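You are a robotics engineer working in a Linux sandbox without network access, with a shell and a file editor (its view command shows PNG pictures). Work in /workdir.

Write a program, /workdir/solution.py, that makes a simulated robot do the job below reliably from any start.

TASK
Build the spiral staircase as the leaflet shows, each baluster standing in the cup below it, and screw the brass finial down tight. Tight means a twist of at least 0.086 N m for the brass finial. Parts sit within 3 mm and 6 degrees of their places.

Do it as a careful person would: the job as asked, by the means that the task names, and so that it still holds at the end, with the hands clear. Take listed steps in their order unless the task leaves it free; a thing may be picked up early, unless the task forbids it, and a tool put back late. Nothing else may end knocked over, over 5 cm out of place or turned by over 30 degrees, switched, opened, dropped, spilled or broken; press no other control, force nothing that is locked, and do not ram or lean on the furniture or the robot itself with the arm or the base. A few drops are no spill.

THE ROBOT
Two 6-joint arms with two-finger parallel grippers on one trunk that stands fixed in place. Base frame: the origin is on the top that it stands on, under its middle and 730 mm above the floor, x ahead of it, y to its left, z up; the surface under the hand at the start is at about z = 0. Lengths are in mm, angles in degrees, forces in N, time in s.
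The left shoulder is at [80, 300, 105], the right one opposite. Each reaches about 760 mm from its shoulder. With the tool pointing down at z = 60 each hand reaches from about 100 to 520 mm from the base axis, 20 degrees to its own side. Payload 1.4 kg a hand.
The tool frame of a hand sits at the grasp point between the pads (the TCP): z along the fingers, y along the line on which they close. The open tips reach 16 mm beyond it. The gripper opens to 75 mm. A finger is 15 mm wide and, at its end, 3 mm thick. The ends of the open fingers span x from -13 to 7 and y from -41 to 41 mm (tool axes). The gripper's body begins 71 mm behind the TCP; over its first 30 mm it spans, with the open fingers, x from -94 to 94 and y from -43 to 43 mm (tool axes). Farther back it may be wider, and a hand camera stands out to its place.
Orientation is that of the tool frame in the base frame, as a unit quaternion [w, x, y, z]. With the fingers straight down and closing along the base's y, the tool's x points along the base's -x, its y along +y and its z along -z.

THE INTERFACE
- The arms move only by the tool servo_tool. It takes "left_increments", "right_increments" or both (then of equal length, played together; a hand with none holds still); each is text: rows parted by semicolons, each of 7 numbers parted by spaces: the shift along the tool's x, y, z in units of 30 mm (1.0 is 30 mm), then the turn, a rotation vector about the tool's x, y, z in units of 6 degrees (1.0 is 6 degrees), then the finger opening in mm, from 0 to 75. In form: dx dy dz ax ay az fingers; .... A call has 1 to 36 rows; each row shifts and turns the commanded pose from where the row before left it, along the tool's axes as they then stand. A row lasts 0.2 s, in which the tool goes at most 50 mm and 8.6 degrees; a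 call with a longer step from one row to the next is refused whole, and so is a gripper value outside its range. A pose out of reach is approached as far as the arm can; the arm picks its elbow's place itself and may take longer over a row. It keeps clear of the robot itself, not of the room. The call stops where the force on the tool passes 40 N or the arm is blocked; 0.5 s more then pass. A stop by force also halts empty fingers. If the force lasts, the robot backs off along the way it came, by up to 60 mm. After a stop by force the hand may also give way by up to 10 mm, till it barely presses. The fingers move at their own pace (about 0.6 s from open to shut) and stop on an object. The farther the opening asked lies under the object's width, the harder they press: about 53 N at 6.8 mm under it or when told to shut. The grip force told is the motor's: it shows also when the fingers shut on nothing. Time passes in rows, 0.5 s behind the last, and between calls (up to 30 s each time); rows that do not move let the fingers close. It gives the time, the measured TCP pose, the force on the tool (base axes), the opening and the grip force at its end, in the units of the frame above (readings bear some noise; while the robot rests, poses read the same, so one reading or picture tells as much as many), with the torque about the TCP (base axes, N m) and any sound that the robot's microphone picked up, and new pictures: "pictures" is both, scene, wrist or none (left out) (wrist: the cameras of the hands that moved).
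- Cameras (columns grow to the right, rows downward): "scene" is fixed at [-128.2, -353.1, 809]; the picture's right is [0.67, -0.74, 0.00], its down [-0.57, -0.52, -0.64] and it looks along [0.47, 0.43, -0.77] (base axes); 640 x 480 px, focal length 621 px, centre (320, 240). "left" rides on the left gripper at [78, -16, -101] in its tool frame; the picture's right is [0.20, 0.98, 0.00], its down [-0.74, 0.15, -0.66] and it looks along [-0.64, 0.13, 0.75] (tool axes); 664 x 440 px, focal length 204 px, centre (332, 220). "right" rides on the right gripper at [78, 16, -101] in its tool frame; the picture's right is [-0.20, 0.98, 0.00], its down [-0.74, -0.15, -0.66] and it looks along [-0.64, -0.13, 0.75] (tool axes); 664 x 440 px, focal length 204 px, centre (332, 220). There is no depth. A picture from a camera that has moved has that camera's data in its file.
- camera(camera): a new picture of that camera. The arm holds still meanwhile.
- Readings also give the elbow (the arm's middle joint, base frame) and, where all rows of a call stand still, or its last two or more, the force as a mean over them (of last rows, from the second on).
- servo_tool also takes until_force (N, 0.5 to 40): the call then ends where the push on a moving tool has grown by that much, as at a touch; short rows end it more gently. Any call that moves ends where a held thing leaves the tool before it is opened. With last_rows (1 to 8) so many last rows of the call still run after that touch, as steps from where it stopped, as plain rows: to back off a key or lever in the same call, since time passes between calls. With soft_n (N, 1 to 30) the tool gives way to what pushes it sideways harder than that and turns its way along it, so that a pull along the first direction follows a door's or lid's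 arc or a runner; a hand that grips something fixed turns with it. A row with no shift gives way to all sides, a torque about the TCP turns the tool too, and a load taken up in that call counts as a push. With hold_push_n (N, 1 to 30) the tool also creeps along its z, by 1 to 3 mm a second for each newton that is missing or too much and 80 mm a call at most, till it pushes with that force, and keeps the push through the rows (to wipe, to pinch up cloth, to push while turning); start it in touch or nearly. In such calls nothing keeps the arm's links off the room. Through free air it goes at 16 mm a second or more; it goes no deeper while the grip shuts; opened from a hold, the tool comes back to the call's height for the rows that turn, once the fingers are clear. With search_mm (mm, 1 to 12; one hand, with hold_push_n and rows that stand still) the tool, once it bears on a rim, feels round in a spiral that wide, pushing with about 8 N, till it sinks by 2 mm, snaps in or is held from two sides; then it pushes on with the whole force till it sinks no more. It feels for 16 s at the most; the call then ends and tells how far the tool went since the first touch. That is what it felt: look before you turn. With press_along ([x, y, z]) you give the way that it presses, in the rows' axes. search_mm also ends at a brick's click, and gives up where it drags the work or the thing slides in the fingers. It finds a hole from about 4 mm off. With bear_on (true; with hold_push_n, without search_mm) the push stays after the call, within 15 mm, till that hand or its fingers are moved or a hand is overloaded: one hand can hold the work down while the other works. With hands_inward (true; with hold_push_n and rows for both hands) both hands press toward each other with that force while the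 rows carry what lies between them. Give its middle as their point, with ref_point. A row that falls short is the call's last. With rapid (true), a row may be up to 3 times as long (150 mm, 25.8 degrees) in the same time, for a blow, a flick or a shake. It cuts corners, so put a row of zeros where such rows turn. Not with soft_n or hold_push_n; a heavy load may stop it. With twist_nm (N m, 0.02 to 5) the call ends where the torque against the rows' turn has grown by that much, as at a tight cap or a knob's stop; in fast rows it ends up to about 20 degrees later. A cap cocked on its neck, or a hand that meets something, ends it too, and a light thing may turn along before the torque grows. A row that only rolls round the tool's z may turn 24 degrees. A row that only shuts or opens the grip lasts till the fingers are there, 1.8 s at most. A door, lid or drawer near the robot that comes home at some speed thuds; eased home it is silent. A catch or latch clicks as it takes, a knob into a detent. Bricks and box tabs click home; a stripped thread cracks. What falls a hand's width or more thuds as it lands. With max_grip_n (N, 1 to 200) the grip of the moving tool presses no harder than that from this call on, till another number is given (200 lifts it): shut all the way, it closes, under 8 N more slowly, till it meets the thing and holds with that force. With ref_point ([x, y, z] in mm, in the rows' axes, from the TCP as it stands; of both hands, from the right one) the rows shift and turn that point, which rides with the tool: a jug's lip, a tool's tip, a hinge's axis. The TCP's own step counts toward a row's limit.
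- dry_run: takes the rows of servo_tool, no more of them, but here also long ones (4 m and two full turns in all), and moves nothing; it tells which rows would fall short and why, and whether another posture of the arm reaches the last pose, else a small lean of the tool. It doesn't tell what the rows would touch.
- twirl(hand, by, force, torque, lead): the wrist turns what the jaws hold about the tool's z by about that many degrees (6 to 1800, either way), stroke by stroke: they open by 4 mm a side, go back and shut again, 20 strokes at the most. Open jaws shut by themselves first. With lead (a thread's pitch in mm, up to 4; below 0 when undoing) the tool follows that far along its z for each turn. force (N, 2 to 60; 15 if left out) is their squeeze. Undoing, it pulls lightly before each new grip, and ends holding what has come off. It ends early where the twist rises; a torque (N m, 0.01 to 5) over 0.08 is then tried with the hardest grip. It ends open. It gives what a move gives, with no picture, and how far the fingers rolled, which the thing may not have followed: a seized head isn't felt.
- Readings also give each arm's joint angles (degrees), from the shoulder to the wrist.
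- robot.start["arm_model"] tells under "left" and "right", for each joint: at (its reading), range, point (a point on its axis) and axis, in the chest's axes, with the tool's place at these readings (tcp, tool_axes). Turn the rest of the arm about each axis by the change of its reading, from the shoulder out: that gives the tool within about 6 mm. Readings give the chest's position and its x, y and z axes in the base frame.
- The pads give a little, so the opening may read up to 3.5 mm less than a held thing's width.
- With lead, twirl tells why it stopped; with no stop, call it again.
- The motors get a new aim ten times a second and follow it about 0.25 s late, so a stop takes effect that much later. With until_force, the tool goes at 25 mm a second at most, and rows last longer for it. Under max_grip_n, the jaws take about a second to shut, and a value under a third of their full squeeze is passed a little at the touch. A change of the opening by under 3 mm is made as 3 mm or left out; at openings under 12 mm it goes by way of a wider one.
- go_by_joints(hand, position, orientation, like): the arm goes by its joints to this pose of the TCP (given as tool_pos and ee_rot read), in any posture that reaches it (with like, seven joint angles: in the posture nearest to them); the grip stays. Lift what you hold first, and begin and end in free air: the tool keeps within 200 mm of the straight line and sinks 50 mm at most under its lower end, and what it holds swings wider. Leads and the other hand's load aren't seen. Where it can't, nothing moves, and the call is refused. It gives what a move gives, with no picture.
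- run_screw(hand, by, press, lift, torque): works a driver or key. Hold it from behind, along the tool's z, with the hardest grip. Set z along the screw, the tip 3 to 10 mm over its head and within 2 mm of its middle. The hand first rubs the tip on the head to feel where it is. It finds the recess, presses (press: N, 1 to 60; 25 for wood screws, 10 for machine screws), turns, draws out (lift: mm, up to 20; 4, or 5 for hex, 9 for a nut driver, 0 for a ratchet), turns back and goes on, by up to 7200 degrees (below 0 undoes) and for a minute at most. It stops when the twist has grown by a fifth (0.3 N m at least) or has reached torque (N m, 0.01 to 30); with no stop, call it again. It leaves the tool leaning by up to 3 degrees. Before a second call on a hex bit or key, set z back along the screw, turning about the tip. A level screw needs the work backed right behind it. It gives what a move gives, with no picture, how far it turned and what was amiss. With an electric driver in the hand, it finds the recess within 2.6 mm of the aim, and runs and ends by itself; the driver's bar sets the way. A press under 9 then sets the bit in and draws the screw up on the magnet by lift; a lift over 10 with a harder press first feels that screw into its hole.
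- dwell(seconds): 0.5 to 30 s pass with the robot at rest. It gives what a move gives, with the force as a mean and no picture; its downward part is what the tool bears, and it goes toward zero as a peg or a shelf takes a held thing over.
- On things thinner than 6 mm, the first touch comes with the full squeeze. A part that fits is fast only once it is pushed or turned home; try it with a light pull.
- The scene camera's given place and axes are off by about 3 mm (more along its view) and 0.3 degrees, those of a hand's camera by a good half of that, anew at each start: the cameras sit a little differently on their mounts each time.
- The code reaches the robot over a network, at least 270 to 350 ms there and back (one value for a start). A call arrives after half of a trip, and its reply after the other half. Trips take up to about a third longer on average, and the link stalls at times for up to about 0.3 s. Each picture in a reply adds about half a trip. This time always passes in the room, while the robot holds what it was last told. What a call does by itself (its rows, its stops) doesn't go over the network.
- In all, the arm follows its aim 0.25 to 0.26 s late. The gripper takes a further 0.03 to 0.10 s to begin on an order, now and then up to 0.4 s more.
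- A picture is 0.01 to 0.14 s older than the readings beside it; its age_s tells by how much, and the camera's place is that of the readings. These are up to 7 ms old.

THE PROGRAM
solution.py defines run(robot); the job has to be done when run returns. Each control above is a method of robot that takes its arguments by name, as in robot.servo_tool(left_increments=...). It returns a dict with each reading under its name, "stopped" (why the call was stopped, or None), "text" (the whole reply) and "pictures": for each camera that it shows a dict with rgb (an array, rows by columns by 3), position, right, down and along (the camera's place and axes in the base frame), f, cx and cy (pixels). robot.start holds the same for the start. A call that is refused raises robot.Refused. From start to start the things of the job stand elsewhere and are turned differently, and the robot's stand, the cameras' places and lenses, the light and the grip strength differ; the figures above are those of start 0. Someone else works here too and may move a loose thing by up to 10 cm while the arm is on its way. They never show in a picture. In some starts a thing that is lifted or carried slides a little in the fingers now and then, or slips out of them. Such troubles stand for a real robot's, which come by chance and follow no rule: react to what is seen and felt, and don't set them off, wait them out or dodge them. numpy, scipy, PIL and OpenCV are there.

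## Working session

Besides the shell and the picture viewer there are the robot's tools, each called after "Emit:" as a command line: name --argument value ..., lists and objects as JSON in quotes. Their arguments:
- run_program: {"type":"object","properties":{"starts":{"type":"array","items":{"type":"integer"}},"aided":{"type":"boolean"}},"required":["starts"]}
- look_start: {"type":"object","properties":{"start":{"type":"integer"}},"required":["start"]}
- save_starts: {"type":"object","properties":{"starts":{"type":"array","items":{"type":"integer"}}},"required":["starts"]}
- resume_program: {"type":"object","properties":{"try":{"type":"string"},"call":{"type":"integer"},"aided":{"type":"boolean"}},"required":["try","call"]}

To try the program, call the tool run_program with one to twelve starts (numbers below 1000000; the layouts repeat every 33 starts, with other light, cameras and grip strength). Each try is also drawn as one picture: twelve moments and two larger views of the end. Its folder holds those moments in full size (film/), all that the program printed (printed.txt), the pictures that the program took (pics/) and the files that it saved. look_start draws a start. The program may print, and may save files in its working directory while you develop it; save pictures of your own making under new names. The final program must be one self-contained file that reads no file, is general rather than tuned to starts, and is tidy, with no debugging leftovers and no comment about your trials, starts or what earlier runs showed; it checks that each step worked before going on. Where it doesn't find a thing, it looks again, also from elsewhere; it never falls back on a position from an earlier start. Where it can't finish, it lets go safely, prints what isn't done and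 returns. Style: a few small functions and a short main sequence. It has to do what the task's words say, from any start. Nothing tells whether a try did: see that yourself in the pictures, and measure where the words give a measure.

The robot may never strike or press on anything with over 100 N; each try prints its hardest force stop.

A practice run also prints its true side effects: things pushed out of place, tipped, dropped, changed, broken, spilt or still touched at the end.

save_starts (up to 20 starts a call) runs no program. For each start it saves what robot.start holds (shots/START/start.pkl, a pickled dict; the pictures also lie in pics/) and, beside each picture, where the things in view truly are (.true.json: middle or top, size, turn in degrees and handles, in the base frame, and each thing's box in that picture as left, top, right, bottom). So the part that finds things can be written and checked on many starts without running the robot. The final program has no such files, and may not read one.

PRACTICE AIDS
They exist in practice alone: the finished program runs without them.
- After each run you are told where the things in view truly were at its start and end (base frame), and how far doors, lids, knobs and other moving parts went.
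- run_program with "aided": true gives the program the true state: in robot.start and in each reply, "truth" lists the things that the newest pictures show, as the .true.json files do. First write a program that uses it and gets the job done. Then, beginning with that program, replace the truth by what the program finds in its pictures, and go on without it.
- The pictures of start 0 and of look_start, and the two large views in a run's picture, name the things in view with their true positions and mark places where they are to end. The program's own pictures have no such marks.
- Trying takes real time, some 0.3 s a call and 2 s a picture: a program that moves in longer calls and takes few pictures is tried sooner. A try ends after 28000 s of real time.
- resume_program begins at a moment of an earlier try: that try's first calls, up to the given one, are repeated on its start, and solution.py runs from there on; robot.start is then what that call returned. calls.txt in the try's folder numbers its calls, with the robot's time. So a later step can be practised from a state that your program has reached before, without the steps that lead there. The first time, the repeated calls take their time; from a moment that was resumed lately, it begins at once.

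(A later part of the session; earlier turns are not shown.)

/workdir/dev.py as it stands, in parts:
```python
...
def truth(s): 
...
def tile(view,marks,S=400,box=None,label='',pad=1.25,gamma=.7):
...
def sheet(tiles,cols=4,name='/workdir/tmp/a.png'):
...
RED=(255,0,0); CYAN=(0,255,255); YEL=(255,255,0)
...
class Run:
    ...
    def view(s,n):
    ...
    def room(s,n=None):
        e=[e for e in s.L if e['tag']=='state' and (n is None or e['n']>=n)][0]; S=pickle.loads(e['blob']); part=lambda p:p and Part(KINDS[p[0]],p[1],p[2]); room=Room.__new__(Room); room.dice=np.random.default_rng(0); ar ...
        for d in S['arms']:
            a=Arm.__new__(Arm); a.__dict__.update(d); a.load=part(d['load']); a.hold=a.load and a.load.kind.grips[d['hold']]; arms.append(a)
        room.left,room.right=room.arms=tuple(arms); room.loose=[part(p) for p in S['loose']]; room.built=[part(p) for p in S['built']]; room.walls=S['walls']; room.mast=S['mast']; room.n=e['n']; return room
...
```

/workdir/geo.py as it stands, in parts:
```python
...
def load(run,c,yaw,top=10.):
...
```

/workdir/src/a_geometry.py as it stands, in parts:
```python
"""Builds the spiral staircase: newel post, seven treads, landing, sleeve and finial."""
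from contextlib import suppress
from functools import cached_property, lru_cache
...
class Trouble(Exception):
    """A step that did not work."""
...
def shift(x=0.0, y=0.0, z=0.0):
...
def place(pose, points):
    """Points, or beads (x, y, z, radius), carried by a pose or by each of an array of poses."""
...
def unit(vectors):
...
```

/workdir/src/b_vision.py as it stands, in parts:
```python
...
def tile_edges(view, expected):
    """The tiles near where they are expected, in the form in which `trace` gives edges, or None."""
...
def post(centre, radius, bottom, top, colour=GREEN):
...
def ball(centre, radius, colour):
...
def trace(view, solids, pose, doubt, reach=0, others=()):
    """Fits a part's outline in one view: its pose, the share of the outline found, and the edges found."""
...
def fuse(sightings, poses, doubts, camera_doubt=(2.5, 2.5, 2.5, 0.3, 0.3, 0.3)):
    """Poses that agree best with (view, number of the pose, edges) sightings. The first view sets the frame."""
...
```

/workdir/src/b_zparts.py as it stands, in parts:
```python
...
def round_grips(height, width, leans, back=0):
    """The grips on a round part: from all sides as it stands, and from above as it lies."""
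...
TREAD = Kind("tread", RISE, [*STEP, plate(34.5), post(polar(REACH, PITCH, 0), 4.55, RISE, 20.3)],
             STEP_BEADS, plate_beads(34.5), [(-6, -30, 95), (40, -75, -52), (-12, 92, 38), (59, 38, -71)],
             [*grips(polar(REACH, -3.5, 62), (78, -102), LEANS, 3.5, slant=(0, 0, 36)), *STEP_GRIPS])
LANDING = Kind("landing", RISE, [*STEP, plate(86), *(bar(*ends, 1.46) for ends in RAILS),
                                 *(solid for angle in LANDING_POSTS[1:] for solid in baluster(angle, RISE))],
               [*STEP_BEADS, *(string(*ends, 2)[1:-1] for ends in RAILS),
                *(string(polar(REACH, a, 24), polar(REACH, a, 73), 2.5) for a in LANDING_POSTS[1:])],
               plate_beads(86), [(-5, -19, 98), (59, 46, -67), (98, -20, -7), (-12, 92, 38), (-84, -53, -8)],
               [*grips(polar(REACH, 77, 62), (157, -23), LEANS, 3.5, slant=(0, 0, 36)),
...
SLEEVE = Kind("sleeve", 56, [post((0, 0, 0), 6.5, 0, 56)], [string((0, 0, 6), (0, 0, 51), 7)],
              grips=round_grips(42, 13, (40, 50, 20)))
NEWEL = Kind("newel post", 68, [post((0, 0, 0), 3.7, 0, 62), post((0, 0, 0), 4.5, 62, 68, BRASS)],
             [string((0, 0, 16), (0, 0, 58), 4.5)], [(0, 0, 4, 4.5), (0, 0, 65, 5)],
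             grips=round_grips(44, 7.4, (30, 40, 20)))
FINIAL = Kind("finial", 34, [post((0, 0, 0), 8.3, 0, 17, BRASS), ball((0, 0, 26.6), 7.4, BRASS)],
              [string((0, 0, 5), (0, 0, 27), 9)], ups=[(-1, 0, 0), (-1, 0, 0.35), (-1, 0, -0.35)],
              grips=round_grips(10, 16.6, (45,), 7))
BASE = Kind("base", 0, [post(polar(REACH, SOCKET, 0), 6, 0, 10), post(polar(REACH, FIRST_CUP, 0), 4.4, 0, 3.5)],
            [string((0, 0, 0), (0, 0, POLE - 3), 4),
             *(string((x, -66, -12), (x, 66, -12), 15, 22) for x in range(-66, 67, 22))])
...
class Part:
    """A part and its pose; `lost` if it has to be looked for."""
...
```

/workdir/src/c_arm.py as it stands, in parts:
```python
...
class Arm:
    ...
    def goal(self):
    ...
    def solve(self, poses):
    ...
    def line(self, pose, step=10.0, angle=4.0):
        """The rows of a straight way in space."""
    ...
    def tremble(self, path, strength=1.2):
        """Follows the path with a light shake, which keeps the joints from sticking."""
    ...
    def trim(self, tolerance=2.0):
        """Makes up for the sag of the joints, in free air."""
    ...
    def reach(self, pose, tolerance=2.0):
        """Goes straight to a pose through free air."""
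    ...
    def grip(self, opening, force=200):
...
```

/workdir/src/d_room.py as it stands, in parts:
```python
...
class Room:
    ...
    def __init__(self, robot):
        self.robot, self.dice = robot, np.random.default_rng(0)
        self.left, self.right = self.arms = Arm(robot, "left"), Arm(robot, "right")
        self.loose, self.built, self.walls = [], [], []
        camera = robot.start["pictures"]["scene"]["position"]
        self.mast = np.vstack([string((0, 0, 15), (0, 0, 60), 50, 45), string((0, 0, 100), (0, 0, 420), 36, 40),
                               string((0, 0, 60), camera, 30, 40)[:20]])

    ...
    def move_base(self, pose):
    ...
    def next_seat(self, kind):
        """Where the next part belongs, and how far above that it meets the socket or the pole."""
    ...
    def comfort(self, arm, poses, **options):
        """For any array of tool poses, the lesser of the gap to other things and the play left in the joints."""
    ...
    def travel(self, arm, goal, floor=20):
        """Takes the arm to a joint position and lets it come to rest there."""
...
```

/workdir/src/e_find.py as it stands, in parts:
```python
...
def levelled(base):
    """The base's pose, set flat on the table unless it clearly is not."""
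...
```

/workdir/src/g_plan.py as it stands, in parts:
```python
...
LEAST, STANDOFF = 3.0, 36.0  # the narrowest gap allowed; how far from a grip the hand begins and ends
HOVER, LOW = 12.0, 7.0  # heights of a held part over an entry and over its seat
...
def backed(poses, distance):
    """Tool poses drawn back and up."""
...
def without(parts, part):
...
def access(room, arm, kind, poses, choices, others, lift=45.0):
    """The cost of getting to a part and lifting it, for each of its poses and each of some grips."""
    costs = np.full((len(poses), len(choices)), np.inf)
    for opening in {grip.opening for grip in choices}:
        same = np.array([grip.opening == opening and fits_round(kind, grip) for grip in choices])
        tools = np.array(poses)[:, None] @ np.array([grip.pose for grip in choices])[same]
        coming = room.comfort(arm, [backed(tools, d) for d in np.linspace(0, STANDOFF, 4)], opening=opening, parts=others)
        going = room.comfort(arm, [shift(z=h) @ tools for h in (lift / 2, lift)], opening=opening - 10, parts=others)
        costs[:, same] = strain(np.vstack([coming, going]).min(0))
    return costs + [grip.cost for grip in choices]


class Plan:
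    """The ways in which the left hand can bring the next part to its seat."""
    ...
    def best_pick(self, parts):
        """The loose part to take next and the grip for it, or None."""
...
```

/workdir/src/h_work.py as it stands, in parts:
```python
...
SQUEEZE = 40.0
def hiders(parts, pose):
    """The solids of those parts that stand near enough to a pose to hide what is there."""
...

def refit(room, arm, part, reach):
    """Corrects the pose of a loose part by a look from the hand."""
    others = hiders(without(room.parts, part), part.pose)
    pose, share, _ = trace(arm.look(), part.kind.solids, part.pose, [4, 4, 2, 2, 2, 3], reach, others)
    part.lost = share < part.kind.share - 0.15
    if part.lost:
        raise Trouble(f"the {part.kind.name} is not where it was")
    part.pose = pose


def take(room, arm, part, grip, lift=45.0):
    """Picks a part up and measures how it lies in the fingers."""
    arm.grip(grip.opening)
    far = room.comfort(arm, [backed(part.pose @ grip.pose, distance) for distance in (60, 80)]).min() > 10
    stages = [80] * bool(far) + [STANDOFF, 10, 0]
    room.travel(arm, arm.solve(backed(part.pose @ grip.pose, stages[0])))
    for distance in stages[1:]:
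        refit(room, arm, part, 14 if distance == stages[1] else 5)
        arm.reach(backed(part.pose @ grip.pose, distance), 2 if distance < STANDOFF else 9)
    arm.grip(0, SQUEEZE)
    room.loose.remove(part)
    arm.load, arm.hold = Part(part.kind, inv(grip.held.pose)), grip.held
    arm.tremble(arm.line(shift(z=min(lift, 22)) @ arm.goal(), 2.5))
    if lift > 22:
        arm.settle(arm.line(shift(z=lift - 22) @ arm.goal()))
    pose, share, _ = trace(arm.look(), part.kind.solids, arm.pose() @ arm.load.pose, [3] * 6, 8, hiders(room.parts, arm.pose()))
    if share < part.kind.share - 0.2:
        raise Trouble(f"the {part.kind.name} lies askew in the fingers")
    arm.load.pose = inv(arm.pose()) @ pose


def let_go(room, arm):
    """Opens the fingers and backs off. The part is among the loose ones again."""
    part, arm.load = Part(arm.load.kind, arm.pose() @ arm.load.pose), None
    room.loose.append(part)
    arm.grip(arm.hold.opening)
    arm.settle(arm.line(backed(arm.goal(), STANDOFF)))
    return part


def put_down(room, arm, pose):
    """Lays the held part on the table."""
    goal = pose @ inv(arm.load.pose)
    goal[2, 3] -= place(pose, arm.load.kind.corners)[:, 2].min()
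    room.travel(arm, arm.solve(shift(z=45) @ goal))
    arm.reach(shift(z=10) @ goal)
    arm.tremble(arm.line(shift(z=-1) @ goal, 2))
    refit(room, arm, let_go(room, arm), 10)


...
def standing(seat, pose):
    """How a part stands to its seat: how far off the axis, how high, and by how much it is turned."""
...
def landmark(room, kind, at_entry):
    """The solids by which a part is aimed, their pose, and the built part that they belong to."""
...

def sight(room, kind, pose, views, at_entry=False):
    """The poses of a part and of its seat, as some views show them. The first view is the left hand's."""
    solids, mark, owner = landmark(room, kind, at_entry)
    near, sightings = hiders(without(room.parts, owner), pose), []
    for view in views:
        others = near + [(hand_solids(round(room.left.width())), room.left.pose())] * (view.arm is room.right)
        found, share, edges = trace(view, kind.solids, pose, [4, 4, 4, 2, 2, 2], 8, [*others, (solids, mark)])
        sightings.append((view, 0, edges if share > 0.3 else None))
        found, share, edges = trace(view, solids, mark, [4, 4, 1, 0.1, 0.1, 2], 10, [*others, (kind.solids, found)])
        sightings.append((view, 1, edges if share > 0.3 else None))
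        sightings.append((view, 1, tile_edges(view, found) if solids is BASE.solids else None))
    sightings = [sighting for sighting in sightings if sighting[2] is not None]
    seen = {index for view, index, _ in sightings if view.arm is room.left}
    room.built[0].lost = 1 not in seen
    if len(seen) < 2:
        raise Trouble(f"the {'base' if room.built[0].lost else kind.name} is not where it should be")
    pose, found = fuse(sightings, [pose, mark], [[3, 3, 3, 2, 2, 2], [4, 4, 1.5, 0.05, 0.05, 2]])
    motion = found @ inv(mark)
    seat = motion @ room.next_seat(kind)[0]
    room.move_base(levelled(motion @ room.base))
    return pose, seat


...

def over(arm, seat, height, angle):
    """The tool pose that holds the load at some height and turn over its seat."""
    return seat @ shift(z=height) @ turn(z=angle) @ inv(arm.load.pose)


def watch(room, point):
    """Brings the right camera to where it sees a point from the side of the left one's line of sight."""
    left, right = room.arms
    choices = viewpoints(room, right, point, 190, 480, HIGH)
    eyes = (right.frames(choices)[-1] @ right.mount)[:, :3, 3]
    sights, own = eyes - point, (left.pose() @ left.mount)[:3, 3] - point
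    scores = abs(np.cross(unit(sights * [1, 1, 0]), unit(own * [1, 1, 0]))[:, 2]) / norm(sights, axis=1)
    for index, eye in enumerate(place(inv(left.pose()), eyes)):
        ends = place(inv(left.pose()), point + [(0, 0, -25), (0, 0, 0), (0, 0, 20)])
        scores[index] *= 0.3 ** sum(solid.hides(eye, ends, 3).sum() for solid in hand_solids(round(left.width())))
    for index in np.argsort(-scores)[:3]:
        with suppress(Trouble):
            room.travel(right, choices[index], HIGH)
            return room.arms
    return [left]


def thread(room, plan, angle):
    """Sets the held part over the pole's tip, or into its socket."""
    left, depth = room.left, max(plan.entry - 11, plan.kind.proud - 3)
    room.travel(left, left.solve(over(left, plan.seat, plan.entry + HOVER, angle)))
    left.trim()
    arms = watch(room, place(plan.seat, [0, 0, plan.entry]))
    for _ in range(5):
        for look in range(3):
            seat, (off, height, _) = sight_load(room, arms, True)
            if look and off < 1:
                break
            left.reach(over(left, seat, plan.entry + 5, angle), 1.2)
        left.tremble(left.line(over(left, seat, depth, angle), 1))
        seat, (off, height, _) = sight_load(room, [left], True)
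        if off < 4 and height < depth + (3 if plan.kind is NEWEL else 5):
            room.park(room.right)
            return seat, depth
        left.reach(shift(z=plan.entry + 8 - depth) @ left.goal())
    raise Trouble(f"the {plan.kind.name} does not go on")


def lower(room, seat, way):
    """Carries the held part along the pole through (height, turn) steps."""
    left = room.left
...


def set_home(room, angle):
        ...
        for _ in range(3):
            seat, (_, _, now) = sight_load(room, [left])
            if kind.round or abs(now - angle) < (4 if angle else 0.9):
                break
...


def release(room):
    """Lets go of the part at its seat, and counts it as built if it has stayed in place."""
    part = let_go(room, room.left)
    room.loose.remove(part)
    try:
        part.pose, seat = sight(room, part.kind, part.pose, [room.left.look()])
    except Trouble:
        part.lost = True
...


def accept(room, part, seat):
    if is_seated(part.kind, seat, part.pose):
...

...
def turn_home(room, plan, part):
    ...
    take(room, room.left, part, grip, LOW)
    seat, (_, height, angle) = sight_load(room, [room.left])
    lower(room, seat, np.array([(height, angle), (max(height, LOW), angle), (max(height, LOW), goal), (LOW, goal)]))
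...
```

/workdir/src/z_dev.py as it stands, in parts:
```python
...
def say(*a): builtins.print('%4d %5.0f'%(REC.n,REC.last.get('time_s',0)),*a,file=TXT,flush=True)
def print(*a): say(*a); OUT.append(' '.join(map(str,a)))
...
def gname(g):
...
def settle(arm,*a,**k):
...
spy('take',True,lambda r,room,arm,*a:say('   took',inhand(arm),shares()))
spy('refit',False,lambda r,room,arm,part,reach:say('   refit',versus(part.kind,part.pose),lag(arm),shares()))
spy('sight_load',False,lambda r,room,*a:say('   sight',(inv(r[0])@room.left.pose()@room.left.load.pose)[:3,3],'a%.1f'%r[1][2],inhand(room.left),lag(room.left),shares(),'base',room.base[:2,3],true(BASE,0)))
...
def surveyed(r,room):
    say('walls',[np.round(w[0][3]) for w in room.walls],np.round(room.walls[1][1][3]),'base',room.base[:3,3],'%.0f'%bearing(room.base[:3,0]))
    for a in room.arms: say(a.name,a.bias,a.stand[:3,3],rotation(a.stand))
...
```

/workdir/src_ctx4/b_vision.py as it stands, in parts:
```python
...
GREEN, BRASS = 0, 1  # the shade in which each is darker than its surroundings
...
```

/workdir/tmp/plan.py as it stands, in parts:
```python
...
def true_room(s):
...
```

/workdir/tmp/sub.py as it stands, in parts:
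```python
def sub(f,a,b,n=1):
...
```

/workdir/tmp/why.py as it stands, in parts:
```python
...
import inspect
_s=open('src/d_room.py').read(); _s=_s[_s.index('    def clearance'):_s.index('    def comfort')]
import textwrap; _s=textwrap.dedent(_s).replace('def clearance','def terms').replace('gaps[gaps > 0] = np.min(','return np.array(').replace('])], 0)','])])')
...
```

View /workdir/tmp/a.png

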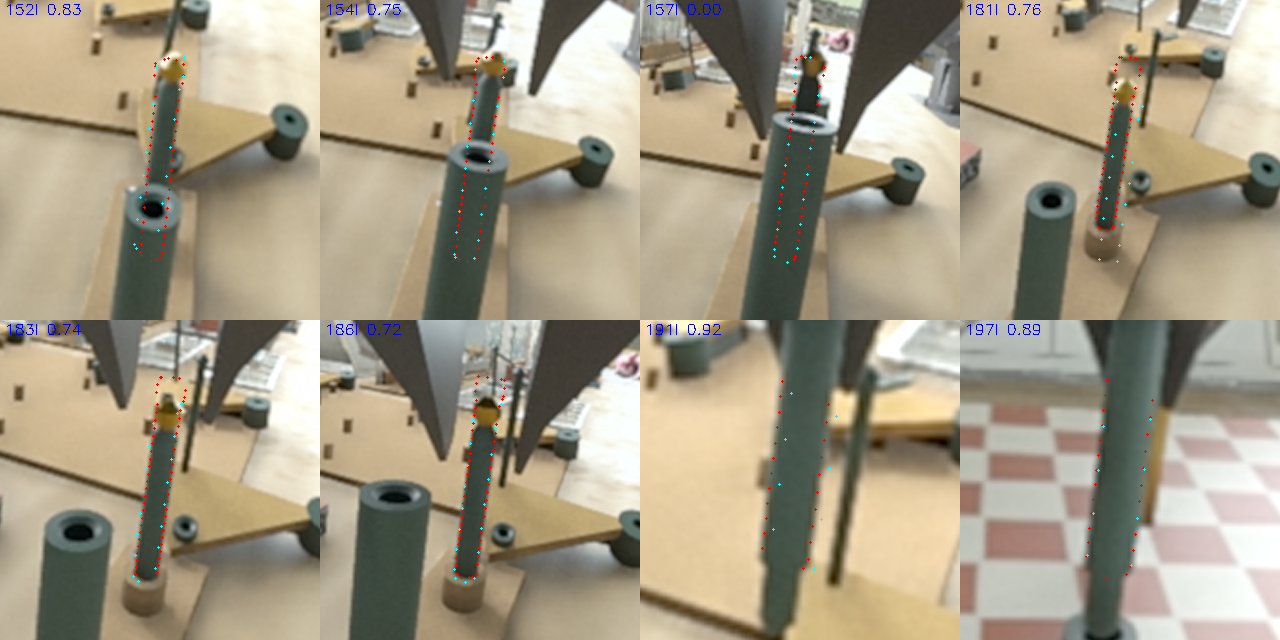

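```bash
cd /workdir && cat > tmp/t6.py <<'EOF'
exec(open('dev.py').read())
out=[]
def ruler(v,P,zs,rs):
    side=unit(np.cross(P[:3,2],v.eye-P[:3,3])); return np.array([P[:3,3]+z*P[:3,2]+r*side for z in zs for r in rs])
R=Run('026_start20')
for n in (152,181):
    v=R.view((n,'left')); P=shift(246.3,63.6,5); M=ruler(v,P,range(0,71,10),(-6,6)); out.append(tile(v,[(M,RED)],420,pad=1.15))
for name in ('026_start14','026_start2','026_start25'):
    R=Run(name); T=[e for e in R.T if e['kind']=='newel'][-5:]
    for e in T[-2:] if name[-2:]=='14' else T[-2:-1]:
        v=R.view(e['n']); M=ruler(v,e['prior'],range(-10,71,10),(-6,6)); out.append(tile(v,[(M,RED)],420,label=e['n'],pad=1.1))
    print(name,[(e['n'][0],e['fit'][:3,3]) for e in T])
sheet(out,3); print([t for t in truth(0) if 'newel' in t['name']])
EOF
python tmp/t6.py | cut -c1-400; grep -h -v '!!' runs/026_start{14,2,25}/log.txt | grep -A8 "STEP 1" | cut -c1-140 | grep "take\|took\|refit\|watch"
```

```text
026_start14 [(27, array([ 290.04, -132.73,    2.65])), (94, array([248.51,  74.93,  -0.4 ])), (97, array([247.02,  73.79,   3.32])), (102, array([246.98,  74.67,  48.38])), (110, array([334.68, 139.  ,  38.08]))]
026_start2 [(81, array([ 82.22, 382.12,   6.44])), (162, array([236.33, 373.3 ,   8.84])), (164, array([236.99, 371.46,  10.52])), (169, array([236.5 , 369.77,  48.34])), (175, array([303.73, 425.31,  31.82]))]
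026_start25 [(25, array([261.69,  96.14,   1.45])), (97, array([239.54, 261.99,  -1.16])), (99, array([239.47, 260.98,  -0.34])), (104, array([240.88, 261.69,  47.31])), (112, array([372.14, 379.55,  34.4 ]))]
[{'name': 'newel post', 'centre': [242.0, 70.0, 39.0], 'size': [9.0, 9.0, 68.0], 'yaw': -90.0, 'tilt': 0, 'foot_top_z': [5.0, 73.0], 'box': [274, 265, 282, 291]}]
  90   225 take  left newel@[247.  71.   1.] 40/40
  94     0    refit newel [247.8  74.2  33.6] y-2 T[242  70  39] y-90 t0 lag[-0.6 -0.4 -0.6] Rf0.88 Lf0.73 Lf0.71 Ln0.62
  97     0    refit newel [246.4  73.   37.3] y-5 T[242  70  39] y-90 t0 lag[ 0.3 -0.6 -0.8] Ln0.57
 102     0    took hand[-0.8  1.8  1.2][0.6 0.6 0.9] w6.5 Ln0.70
 109   309    watch 2 [  91.2 -240.1  129.3] [-125.9   -2.3   82. ]
 158   427 take  left newel@[243. 366.   4.] 80/40
 162     0    refit newel [236.6 373.1  42.8] y22 T[242 370  39] y-90 t0 lag[-0.7 -0.3 -0.8] Rn0.50 Rn0.19 Rn0.15 Ln0.74
 164     0    refit newel [237.3 371.   44.5] y22 T[242 370  39] y-90 t0 lag[-0.9 -0.2 -0.2] Ln0.77
 169     0    took hand[-1.4 -1.3 -6.3][ 6.6 -0.  -0.3] w5.9 Ln0.59
 174   486    watch 2 [  14.3 -326.8  111.7] [-113.8    9.5  103.3]
  93   231 take  left newel@[238. 264.   2.] -80/30
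  97     0    refit newel [239.1 264.   32.8] y-3 T[242 270  39] y-90 t0 lag[-1.2  1.2 -1.4] Lf0.78 Lf0.66 Lf0.63 Ln0.66
  99     0    refit newel [239.4 261.7  33.6] y-4 T[242 270  39] y-90 t0 lag[-1.2  1.4 -0.5] Ln0.72
 104     0    took hand[ 1.8 -0.1  4.2][-0.3 -2.9 -1.9] w6.6 Ln0.72
 111   306    watch 2 [-123.1 -271.2  122.1] [-112.9   20.8  103.9]
```

View /workdir/tmp/a.png

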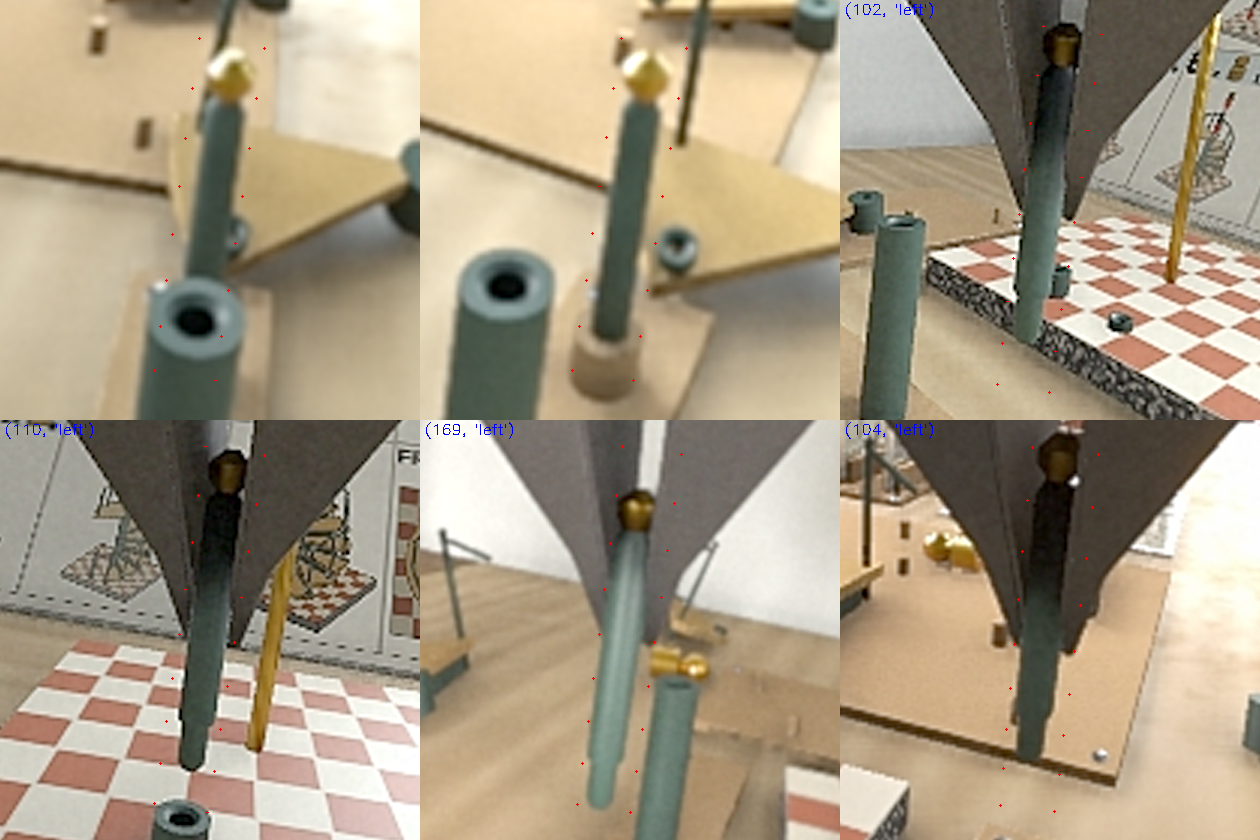

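```bash
cd /workdir && python - <<'EOF'
exec(open('tmp/sub.py').read())
import re
sub('b_zparts.py','[post((0, 0, 0), 3.7, 0, 62), post((0, 0, 0), 4.5, 62, 68, BRASS)]','[post((0, 0, 0), 3.45, 10, 57), post((0, 0, 0), 2.45, 0, 10), ball((0, 0, 63.3), 4.3, BRASS)]')
sub('b_zparts.py','round_grips(44, 7.4,','round_grips(44, 7,')
sub('a_geometry.py','from contextlib import suppress','from collections import Counter\nfrom contextlib import suppress')
sub('d_room.py','self.loose, self.built, self.walls = [], [], []','self.loose, self.built, self.walls, self.failures = [], [], [], Counter()')
sub('g_plan.py','return costs + [grip.cost for grip in choices]','return costs + [grip.cost + 15 * room.failures[grip] for grip in choices]')
sub('z_dev.py','room.dice=np.random.default_rng(0); arms','room.dice=np.random.default_rng(0); room.failures=Counter(); arms')
sub('/workdir/dev.py','room.dice=np.random.default_rng(0); arms','room.dice=np.random.default_rng(0); room.failures=Counter(); arms')
s=open('src/h_work.py').read()
def cut(s,a,b,new):
    i=s.index(a); j=s.index(b,i); return s[:i]+new+s[j:]
s=cut(s,'def refit(','def let_go(','''def refit(room, arm, part, reach):
    """Corrects the pose of a loose part by a look from the hand. Tells whether the part is there."""
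    others = hiders(without(room.parts, part), part.pose)
    pose, share, _ = trace(arm.look(), part.kind.solids, part.pose, [3, 3, 1.5, 2, 2, 3], reach, others)
    if share > part.kind.share - 0.15:
        part.pose = pose
    return part.pose is pose and share > 0


def approach(room, arm, part, grip):
    """Brings the open fingers round a part, looking at it on the way."""
    arm.grip(grip.opening)
    far = room.comfort(arm, [backed(part.pose @ grip.pose, distance) for distance in (60, 80)]).min() > 10
    room.travel(arm, arm.solve(backed(part.pose @ grip.pose, 80 if far else STANDOFF)))
    part.lost = not refit(room, arm, part, 14)
    if part.lost:
        raise Trouble(f"the {part.kind.name} is not where it was")
    for distance in (STANDOFF, 10)[not far:]:
        arm.reach(backed(part.pose @ grip.pose, distance), distance / 4)
        refit(room, arm, part, 5)
    arm.reach(part.pose @ grip.pose)


def take(room, arm, part, grip, lift=45.0):
    """Picks a part up and measures how it lies in the fingers."""
    room.failures[grip] += 1
    approach(room, arm, part, grip)
    arm.grip(0, SQUEEZE)
    room.loose.remove(part)
    arm.load, arm.hold = Part(part.kind, inv(grip.held.pose)), grip.held
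    arm.tremble(arm.line(shift(z=min(lift, 22)) @ arm.goal(), 2.5))
    if lift > 22:
        arm.settle(arm.line(shift(z=lift - 22) @ arm.goal()))
    pose, share, _ = trace(arm.look(), part.kind.solids, arm.pose() @ arm.load.pose, [2] * 6, 8, hiders(room.parts, arm.pose()))
    if share < part.kind.share - 0.2:
        raise Trouble(f"the {part.kind.name} lies askew in the fingers")
    arm.load.pose = inv(arm.pose()) @ pose
    room.failures[grip] -= 1


''')
s=cut(s,'def sight(','def over(','''def sight(room, part, at_entry=False):
    """Looks from the left hand at a part near its seat and corrects its pose. Gives the seat as it shows from there."""
    view, (solids, mark, owner) = room.left.look(), landmark(room, part.kind, at_entry)
    near = hiders(without(without(room.parts, owner), part), part.pose)
    pose, share, edges = trace(view, part.kind.solids, part.pose, [2] * 6, 8, [*near, (solids, mark)])
    found, mark_share, mark_edges = trace(view, solids, mark, [2, 2, 1, 0.1, 0.1, 2], 10, [*near, (part.kind.solids, pose)])
    marks = [mark_edges if mark_share > 0.3 else None, tile_edges(view, found) if solids is BASE.solids else None]
    marks = [(view, 1, edges) for edges in marks if edges is not None]
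    room.built[0].lost, part.lost = not marks, share < 0.3
    if part.lost or not marks:
        raise Trouble(f"the {part.kind.name if marks else 'base'} is not where it should be")
    part.pose, found = fuse([(view, 0, edges), *marks], [part.pose, mark], [[1.5] * 6, [1.5, 1.5, 1, 0.05, 0.05, 2]])
    motion = found @ inv(mark)
    seat = motion @ room.next_seat(part.kind)[0]
    room.move_base(levelled(motion @ room.base))
    return seat


def sight_load(room, at_entry=False):
    """Looks how the held part lies in the left hand. Gives its seat, and how it stands to that."""
    left = room.left
    part = Part(left.load.kind, left.pose() @ left.load.pose)
    seat = sight(room, part, at_entry)
    left.load.pose = inv(left.pose()) @ part.pose
    return seat, standing(seat, part.pose)


''')
s=cut(s,'def watch(','def lower(','''def thread(room, plan, angle):
    """Sets the held part over the pole's tip or into its socket, trying nearer and farther if it does not go on."""
    left, depth = room.left, max(plan.entry - 11, plan.kind.proud - 3)
    room.travel(left, left.solve(over(left, plan.seat, plan.entry + HOVER, angle)))
    left.trim()
    away = unit((plan.seat - left.pose() @ left.mount)[:3, 3] * [1, 1, 0])
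    for farther in (0, 2, -2, 4, -4, 0):
        for look in range(3):
            seat = shift(*farther * away) @ sight_load(room, True)[0]
            if look and standing(seat, left.pose() @ left.load.pose)[0] < 1:
                break
            left.reach(over(left, seat, plan.entry + 5, angle), 1.2)
        left.tremble(left.line(over(left, seat, depth, angle), 1))
        seat, (off, height, _) = sight_load(room, True)
        if off < 6 and height < depth + (3 if plan.kind is NEWEL else 5):
            return shift(*((left.pose() @ left.load.pose) - seat)[:2, 3]) @ seat, depth
        left.reach(shift(z=plan.entry + 8 - depth) @ left.goal())
    room.built[0].lost = True
    raise Trouble(f"the {plan.kind.name} does not go on")


''')
s=cut(s,'def release(','def accept(','''def release(room):
    """Lets go of the part at its seat, and counts it as built if it has stayed in place."""
    part = let_go(room, room.left)
    accept(room, part, sight(room, part))


''')
s=s.replace('sight_load(room, [left])','sight_load(room)').replace('sight_load(room, [room.left])','sight_load(room)')
s=s.replace('''    refit(room, arm, let_go(room, arm), 10)
''','''    part = let_go(room, arm)
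    part.lost = not refit(room, arm, part, 10)
''')
open('src/h_work.py','w').write(s)
s=open('src/z_dev.py').read(); s=re.sub(r"spy\('watch'.*\n","",s); s=s.replace("say('   refit',","say('   refit',r,").replace("[np.round(w[0][3]) for w in room.walls],np.round(room.walls[1][1][3])","np.array([*(w[0][3] for w in room.walls),room.walls[1][1][3]])"); open('src/z_dev.py','w').write(s)
EOF
cat > tmp/t7.py <<'EOF'
exec(open('tmp/plan.py').read().split("if __name__")[0])
import resource
room=true_room(0); t0=time.time()
for kind in (NEWEL,TREAD,TREAD,LANDING,SLEEVE,FINIAL):
    plan=Plan(room,kind,room.parts); t1=time.time(); pick=plan.best_pick([p for p in room.loose if p.kind is kind]); print(kind.name,len(kind.grips),'%.1f %.1f'%(t1-t0,time.time()-t1),pick and gname(pick[1]),resource.getrusage(0).ru_maxrss//1000); t0=time.time()
    room.built.append(Part(kind,room.next_seat(kind)[0]))
EOF
export OMP_NUM_THREADS=1 OPENBLAS_NUM_THREADS=1; python tmp/t7.py 2>&1 | cut -c1-200; ./mk.sh 'LIMIT=4;TROUBLES=3'; python tmp/fake.py 0 2>&1 | tail -3 | cut -c1-200
```

```text
newel post 119 0.2 0.1 0/40 112
tread 204 3.1 0.9 78/35 122
tread 204 2.5 0.9 78/50 122
landing 252 1.6 0.3 -243/60 122
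sleeve 119 0.2 0.1 None 122
finial 83 0.1 0.1 b0/90 122
1741 solution.py
  38     0 study  left .. 10
 102     0 Not done: the left camera does not make out the base.
```

Emit:
run_program --starts '[0,3,7,14,25]' --aided true

```text
start 0: the program ran to its end; ended at 670 s after 228 calls; force stops 0; side effects: none; picture: runs/027_start0/film.png
truly, at the start (base frame, mm): tiled stair base middle [373.0, 125.0, 109.0], turned -83.0 degrees; stair tread middle [270.0, -32.0, 42.0], turned -90.0 degrees; stair tread middle [245.0, -138.0, 38.0], turned -1.0 degrees; stair tread middle [362.0, -32.0, 42.0], turned -90.0 degrees; stair tread middle [110.0, -76.0, 35.0], turned 100.0 degrees; stair tread middle [454.0, -32.0, 42.0], turned -90.0 degrees; stair tread middle [606.0, -128.0, 35.0], turned 47.0 degrees; stair tread middle [419.0, 306.0, 36.0], turned -98.0 degrees; stair landing middle [109.0, 94.0, 33.0], turned 107.0 degrees; pole sleeve middle [242.0, 120.0, 33.0], turned -90.0 degrees; newel post middle [242.0, 70.0, 39.0], turned -90.0 degrees; brass finial middle [240.0, 227.0, 12.0], turned -90.0 degrees; glazed side panel middle [433.0, -294.0, 45.0], turned -90.0 degrees; glazed side panel middle [471.0, -294.0, 45.0], turned -90.0 degrees; glazed roof panel middle [352.0, -282.0, 9.0], turned -90.0 degrees; glazed roof panel middle [260.0, -282.0, 9.0], turned -90.0 degrees
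truly, at the end (base frame, mm): tiled stair base middle [373.0, 125.0, 109.0], turned -83.0 degrees; stair tread middle [270.0, -32.0, 42.0], turned -90.0 degrees; stair tread middle [245.0, -138.0, 38.0], turned -1.0 degrees; stair tread middle [348.0, 107.0, 50.0], turned -158.0 degrees; stair tread middle [110.0, -76.0, 35.0], turned 100.0 degrees; stair tread middle [376.0, 94.0, 84.0], turned -97.0 degrees; stair tread middle [606.0, -128.0, 35.0], turned 47.0 degrees; stair tread middle [361.0, 97.0, 67.0], turned -127.0 degrees; stair landing middle [109.0, 94.0, 33.0], turned 107.0 degrees; pole sleeve middle [242.0, 120.0, 33.0], turned -90.0 degrees; newel post middle [313.0, 137.0, 48.0], turned -120.0 degrees; brass finial middle [240.0, 227.0, 12.0], turned -90.0 degrees; glazed roof panel middle [260.0, -282.0, 9.0], turned -90.0 degrees; glazed roof panel middle [352.0, -282.0, 9.0], turned -90.0 degrees; glazed side panel middle [433.0, -294.0, 45.0], turned -90.0 degrees; staircase leaflet middle [622.0, 177.0, 133.0], turned -94.0 degrees
built 4 real 651 troubles 0 []

start 3: the program ran to its end; ended at 619 s after 224 calls; force stops 0; side effects: stair tread is still touched; picture: runs/027_start3/film.png
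truly, at the start (base frame, mm): tiled stair base middle [386.0, 533.0, 109.0], turned -70.0 degrees; stair tread middle [270.0, 368.0, 42.0], turned -90.0 degrees; stair tread middle [73.0, 457.0, 35.0], turned 2.0 degrees; stair tread middle [134.0, 578.0, 35.0], turned 131.0 degrees; stair tread middle [275.0, 257.0, 42.0], turned -84.0 degrees; stair tread middle [454.0, 376.0, 40.0], turned 22.0 degrees; stair tread middle [454.0, 271.0, 42.0], turned -90.0 degrees; stair tread middle [182.0, 796.0, 35.0], turned 30.0 degrees; stair landing middle [415.0, 705.0, 34.0], turned -172.0 degrees; pole sleeve middle [242.0, 520.0, 33.0], turned -90.0 degrees; newel post middle [242.0, 470.0, 39.0], turned -90.0 degrees; brass finial middle [151.0, 454.0, 9.0], turned -165.0 degrees; potting bench middle [312.0, -275.0, 22.0], turned -90.0 degrees; door gable middle [435.0, -254.0, 74.0], turned 0.0 degrees; blue cactus planter middle [243.0, -231.0, 17.0], turned -87.0 degrees; cactus house footing middle [320.0, -90.0, 56.0], turned -90.0 degrees
truly, at the end (base frame, mm): tiled stair base middle [356.0, 443.0, 120.0], turned -137.0 degrees; stair tread middle [270.0, 367.0, 42.0], turned -90.0 degrees; stair tread middle [73.0, 457.0, 35.0], turned 2.0 degrees; stair tread middle [381.0, 443.0, 59.0], turned -2.0 degrees; stair tread middle [275.0, 257.0, 42.0], turned -84.0 degrees; stair tread middle [454.0, 376.0, 40.0], turned 22.0 degrees; stair tread middle [402.0, 508.0, 265.0], turned -70.0 degrees; stair tread middle [182.0, 796.0, 35.0], turned 30.0 degrees; stair landing middle [415.0, 705.0, 34.0], turned -172.0 degrees; pole sleeve middle [242.0, 520.0, 33.0], turned -100.0 degrees; newel post middle [326.0, 492.0, 56.0], turned 157.0 degrees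; brass finial middle [151.0, 454.0, 9.0], turned -165.0 degrees; potting bench middle [312.0, -275.0, 22.0], turned -90.0 degrees; blue cactus planter middle [243.0, -231.0, 17.0], turned -87.0 degrees; door gable middle [435.0, -254.0, 74.0], turned 0.0 degrees; staircase leaflet middle [633.0, 528.0, 133.0], turned -90.0 degrees
built 1 real 516 troubles 3 ['Trouble: the base is nowhere to be seen.']

start 7: the program ran to its end; ended at 1609 s after 478 calls; force stops 0; side effects: none; picture: runs/027_start7/film.png
truly, at the start (base frame, mm): tiled stair base middle [396.0, 115.0, 109.0], turned -91.0 degrees; stair tread middle [225.0, 12.0, 36.0], turned -1.0 degrees; stair tread middle [136.0, 125.0, 35.0], turned 115.0 degrees; stair tread middle [362.0, -32.0, 42.0], turned -90.0 degrees; stair tread middle [240.0, -137.0, 38.0], turned 95.0 degrees; stair tread middle [454.0, -32.0, 42.0], turned -90.0 degrees; stair tread middle [463.0, -123.0, 40.0], turned 41.0 degrees; stair tread middle [224.0, 306.0, 40.0], turned -74.0 degrees; stair landing middle [438.0, 273.0, 33.0], turned 155.0 degrees; pole sleeve middle [242.0, 120.0, 33.0], turned -90.0 degrees; newel post middle [242.0, 70.0, 39.0], turned -90.0 degrees; brass finial middle [322.0, 278.0, 14.0], turned 153.0 degrees; glazed side panel middle [433.0, -294.0, 45.0], turned -90.0 degrees; glazed side panel middle [471.0, -294.0, 45.0], turned -90.0 degrees; glazed roof panel middle [352.0, -282.0, 9.0], turned -90.0 degrees; glazed roof panel middle [260.0, -282.0, 9.0], turned -90.0 degrees
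truly, at the end (base frame, mm): tiled stair base middle [396.0, 115.0, 109.0], turned -91.0 degrees; stair tread middle [148.0, 11.0, 35.0], turned 0.0 degrees; stair tread middle [109.0, 86.0, 35.0], turned 0.0 degrees; stair tread middle [356.0, 97.0, 49.0], turned -172.0 degrees; stair tread middle [240.0, -137.0, 38.0], turned 95.0 degrees; stair tread middle [136.0, -139.0, 35.0], turned 121.0 degrees; stair tread middle [463.0, -123.0, 40.0], turned 41.0 degrees; stair tread middle [150.0, 174.0, 35.0], turned 0.0 degrees; stair landing middle [438.0, 273.0, 33.0], turned 155.0 degrees; pole sleeve middle [242.0, 120.0, 33.0], turned -90.0 degrees; newel post middle [339.0, 134.0, 48.0], turned -126.0 degrees; brass finial middle [322.0, 278.0, 14.0], turned 153.0 degrees; glazed roof panel middle [260.0, -282.0, 9.0], turned -90.0 degrees; glazed roof panel middle [352.0, -282.0, 9.0], turned -90.0 degrees; glazed side panel middle [433.0, -294.0, 45.0], turned -90.0 degrees; glazed side panel middle [471.0, -294.0, 45.0], turned -90.0 degrees
built 1 real 1495 troubles 0 ['Not done: part 2, a tread, and those after it are not in place.']

start 14: the program ran to its end; ended at 332 s after 125 calls; force stops 0; side effects: none; picture: runs/027_start14/film.png
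truly, at the start (base frame, mm): tiled stair base middle [389.0, 121.0, 109.0], turned -90.0 degrees; stair tread middle [270.0, -32.0, 42.0], turned -90.0 degrees; stair tread middle [270.0, -129.0, 42.0], turned -90.0 degrees; stair tread middle [99.0, -85.0, 35.0], turned 3.0 degrees; stair tread middle [362.0, -129.0, 42.0], turned -90.0 degrees; stair tread middle [379.0, -36.0, 40.0], turned 157.0 degrees; stair tread middle [469.0, -140.0, 41.0], turned 29.0 degrees; stair tread middle [169.0, 199.0, 35.0], turned -30.0 degrees; stair landing middle [280.0, 277.0, 38.0], turned 111.0 degrees; pole sleeve middle [242.0, 120.0, 33.0], turned -90.0 degrees; newel post middle [242.0, 70.0, 39.0], turned -90.0 degrees; brass finial middle [188.0, -19.0, 9.0], turned -161.0 degrees; glazed side panel middle [433.0, -294.0, 45.0], turned -90.0 degrees; glazed side panel middle [471.0, -294.0, 45.0], turned -90.0 degrees; glazed roof panel middle [352.0, -282.0, 9.0], turned -90.0 degrees; glazed roof panel middle [260.0, -282.0, 9.0], turned -90.0 degrees
truly, at the end (base frame, mm): tiled stair base middle [389.0, 121.0, 109.0], turned -90.0 degrees; stair tread middle [270.0, -32.0, 42.0], turned -90.0 degrees; stair tread middle [270.0, -129.0, 42.0], turned -90.0 degrees; stair tread middle [99.0, -85.0, 35.0], turned 3.0 degrees; stair tread middle [362.0, -129.0, 42.0], turned -90.0 degrees; stair tread middle [379.0, -36.0, 40.0], turned 157.0 degrees; stair tread middle [469.0, -140.0, 41.0], turned 29.0 degrees; stair tread middle [169.0, 199.0, 35.0], turned -30.0 degrees; stair landing middle [280.0, 277.0, 38.0], turned 111.0 degrees; pole sleeve middle [242.0, 120.0, 33.0], turned -90.0 degrees; newel post middle [338.0, 138.0, 48.0], turned -124.0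 degrees; brass finial middle [188.0, -19.0, 9.0], turned -161.0 degrees; glazed roof panel middle [260.0, -282.0, 9.0], turned -90.0 degrees; cactus house footing middle [320.0, -490.0, 56.0], turned -90.0 degrees; glazed roof panel middle [352.0, -282.0, 9.0], turned -90.0 degrees; glazed side panel middle [433.0, -294.0, 45.0], turned -90.0 degrees
built 0 real 244 troubles 3 ['Trouble: neither hand can get at a newel post.']

start 25: the program ran to its end; ended at 1014 s after 359 calls; force stops 0; side effects: none; picture: runs/027_start25/film.png
truly, at the start (base frame, mm): tiled stair base middle [357.0, 325.0, 109.0], turned 180.0 degrees; stair tread middle [155.0, 149.0, 35.0], turned -163.0 degrees; stair tread middle [270.0, 71.0, 42.0], turned -90.0 degrees; stair tread middle [362.0, 168.0, 42.0], turned -90.0 degrees; stair tread middle [149.0, 386.0, 35.0], turned -162.0 degrees; stair tread middle [454.0, 168.0, 42.0], turned -90.0 degrees; stair tread middle [530.0, 18.0, 35.0], turned 101.0 degrees; stair tread middle [294.0, 582.0, 35.0], turned 164.0 degrees; stair landing middle [456.0, 517.0, 33.0], turned -121.0 degrees; newel post middle [242.0, 270.0, 39.0], turned -90.0 degrees; brass finial middle [340.0, 76.0, 14.0], turned -4.0 degrees; crested ridge middle [445.0, -290.0, 21.0], turned -90.0 degrees; cactus house footing middle [320.0, -290.0, 56.0], turned -90.0 degrees; door gable middle [435.0, -454.0, 74.0], turned 0.0 degrees; glazed side panel middle [433.0, -94.0, 45.0], turned -90.0 degrees; potting bench middle [312.0, -475.0, 22.0], turned -90.0 degrees
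truly, at the end (base frame, mm): tiled stair base middle [357.0, 325.0, 109.0], turned 180.0 degrees; stair tread middle [155.0, 149.0, 35.0], turned -163.0 degrees; stair tread middle [331.0, 341.0, 67.0], turned 136.0 degrees; stair tread middle [362.0, 168.0, 42.0], turned -90.0 degrees; stair tread middle [149.0, 386.0, 35.0], turned -162.0 degrees; stair tread middle [326.0, 326.0, 84.0], turned 166.0 degrees; stair tread middle [530.0, 18.0, 35.0], turned 101.0 degrees; stair tread middle [342.0, 351.0, 50.0], turned 105.0 degrees; stair landing middle [456.0, 517.0, 33.0], turned -121.0 degrees; pole sleeve middle [242.0, 320.0, 33.0], turned -90.0 degrees; newel post middle [376.0, 383.0, 48.0], turned -130.0 degrees; brass finial middle [340.0, 76.0, 14.0], turned -4.0 degrees; blue cactus planter middle [243.0, -431.0, 17.0], turned -87.0 degrees; cactus house footing middle [320.0, -290.0, 56.0], turned -90.0 degrees; potting bench middle [312.0, -475.0, 22.0], turned -90.0 degrees; door gable middle [435.0, -454.0, 74.0], turned 0.0 degrees
built 4 real 851 troubles 2 ['Trouble: the base is not where it should be.']
```

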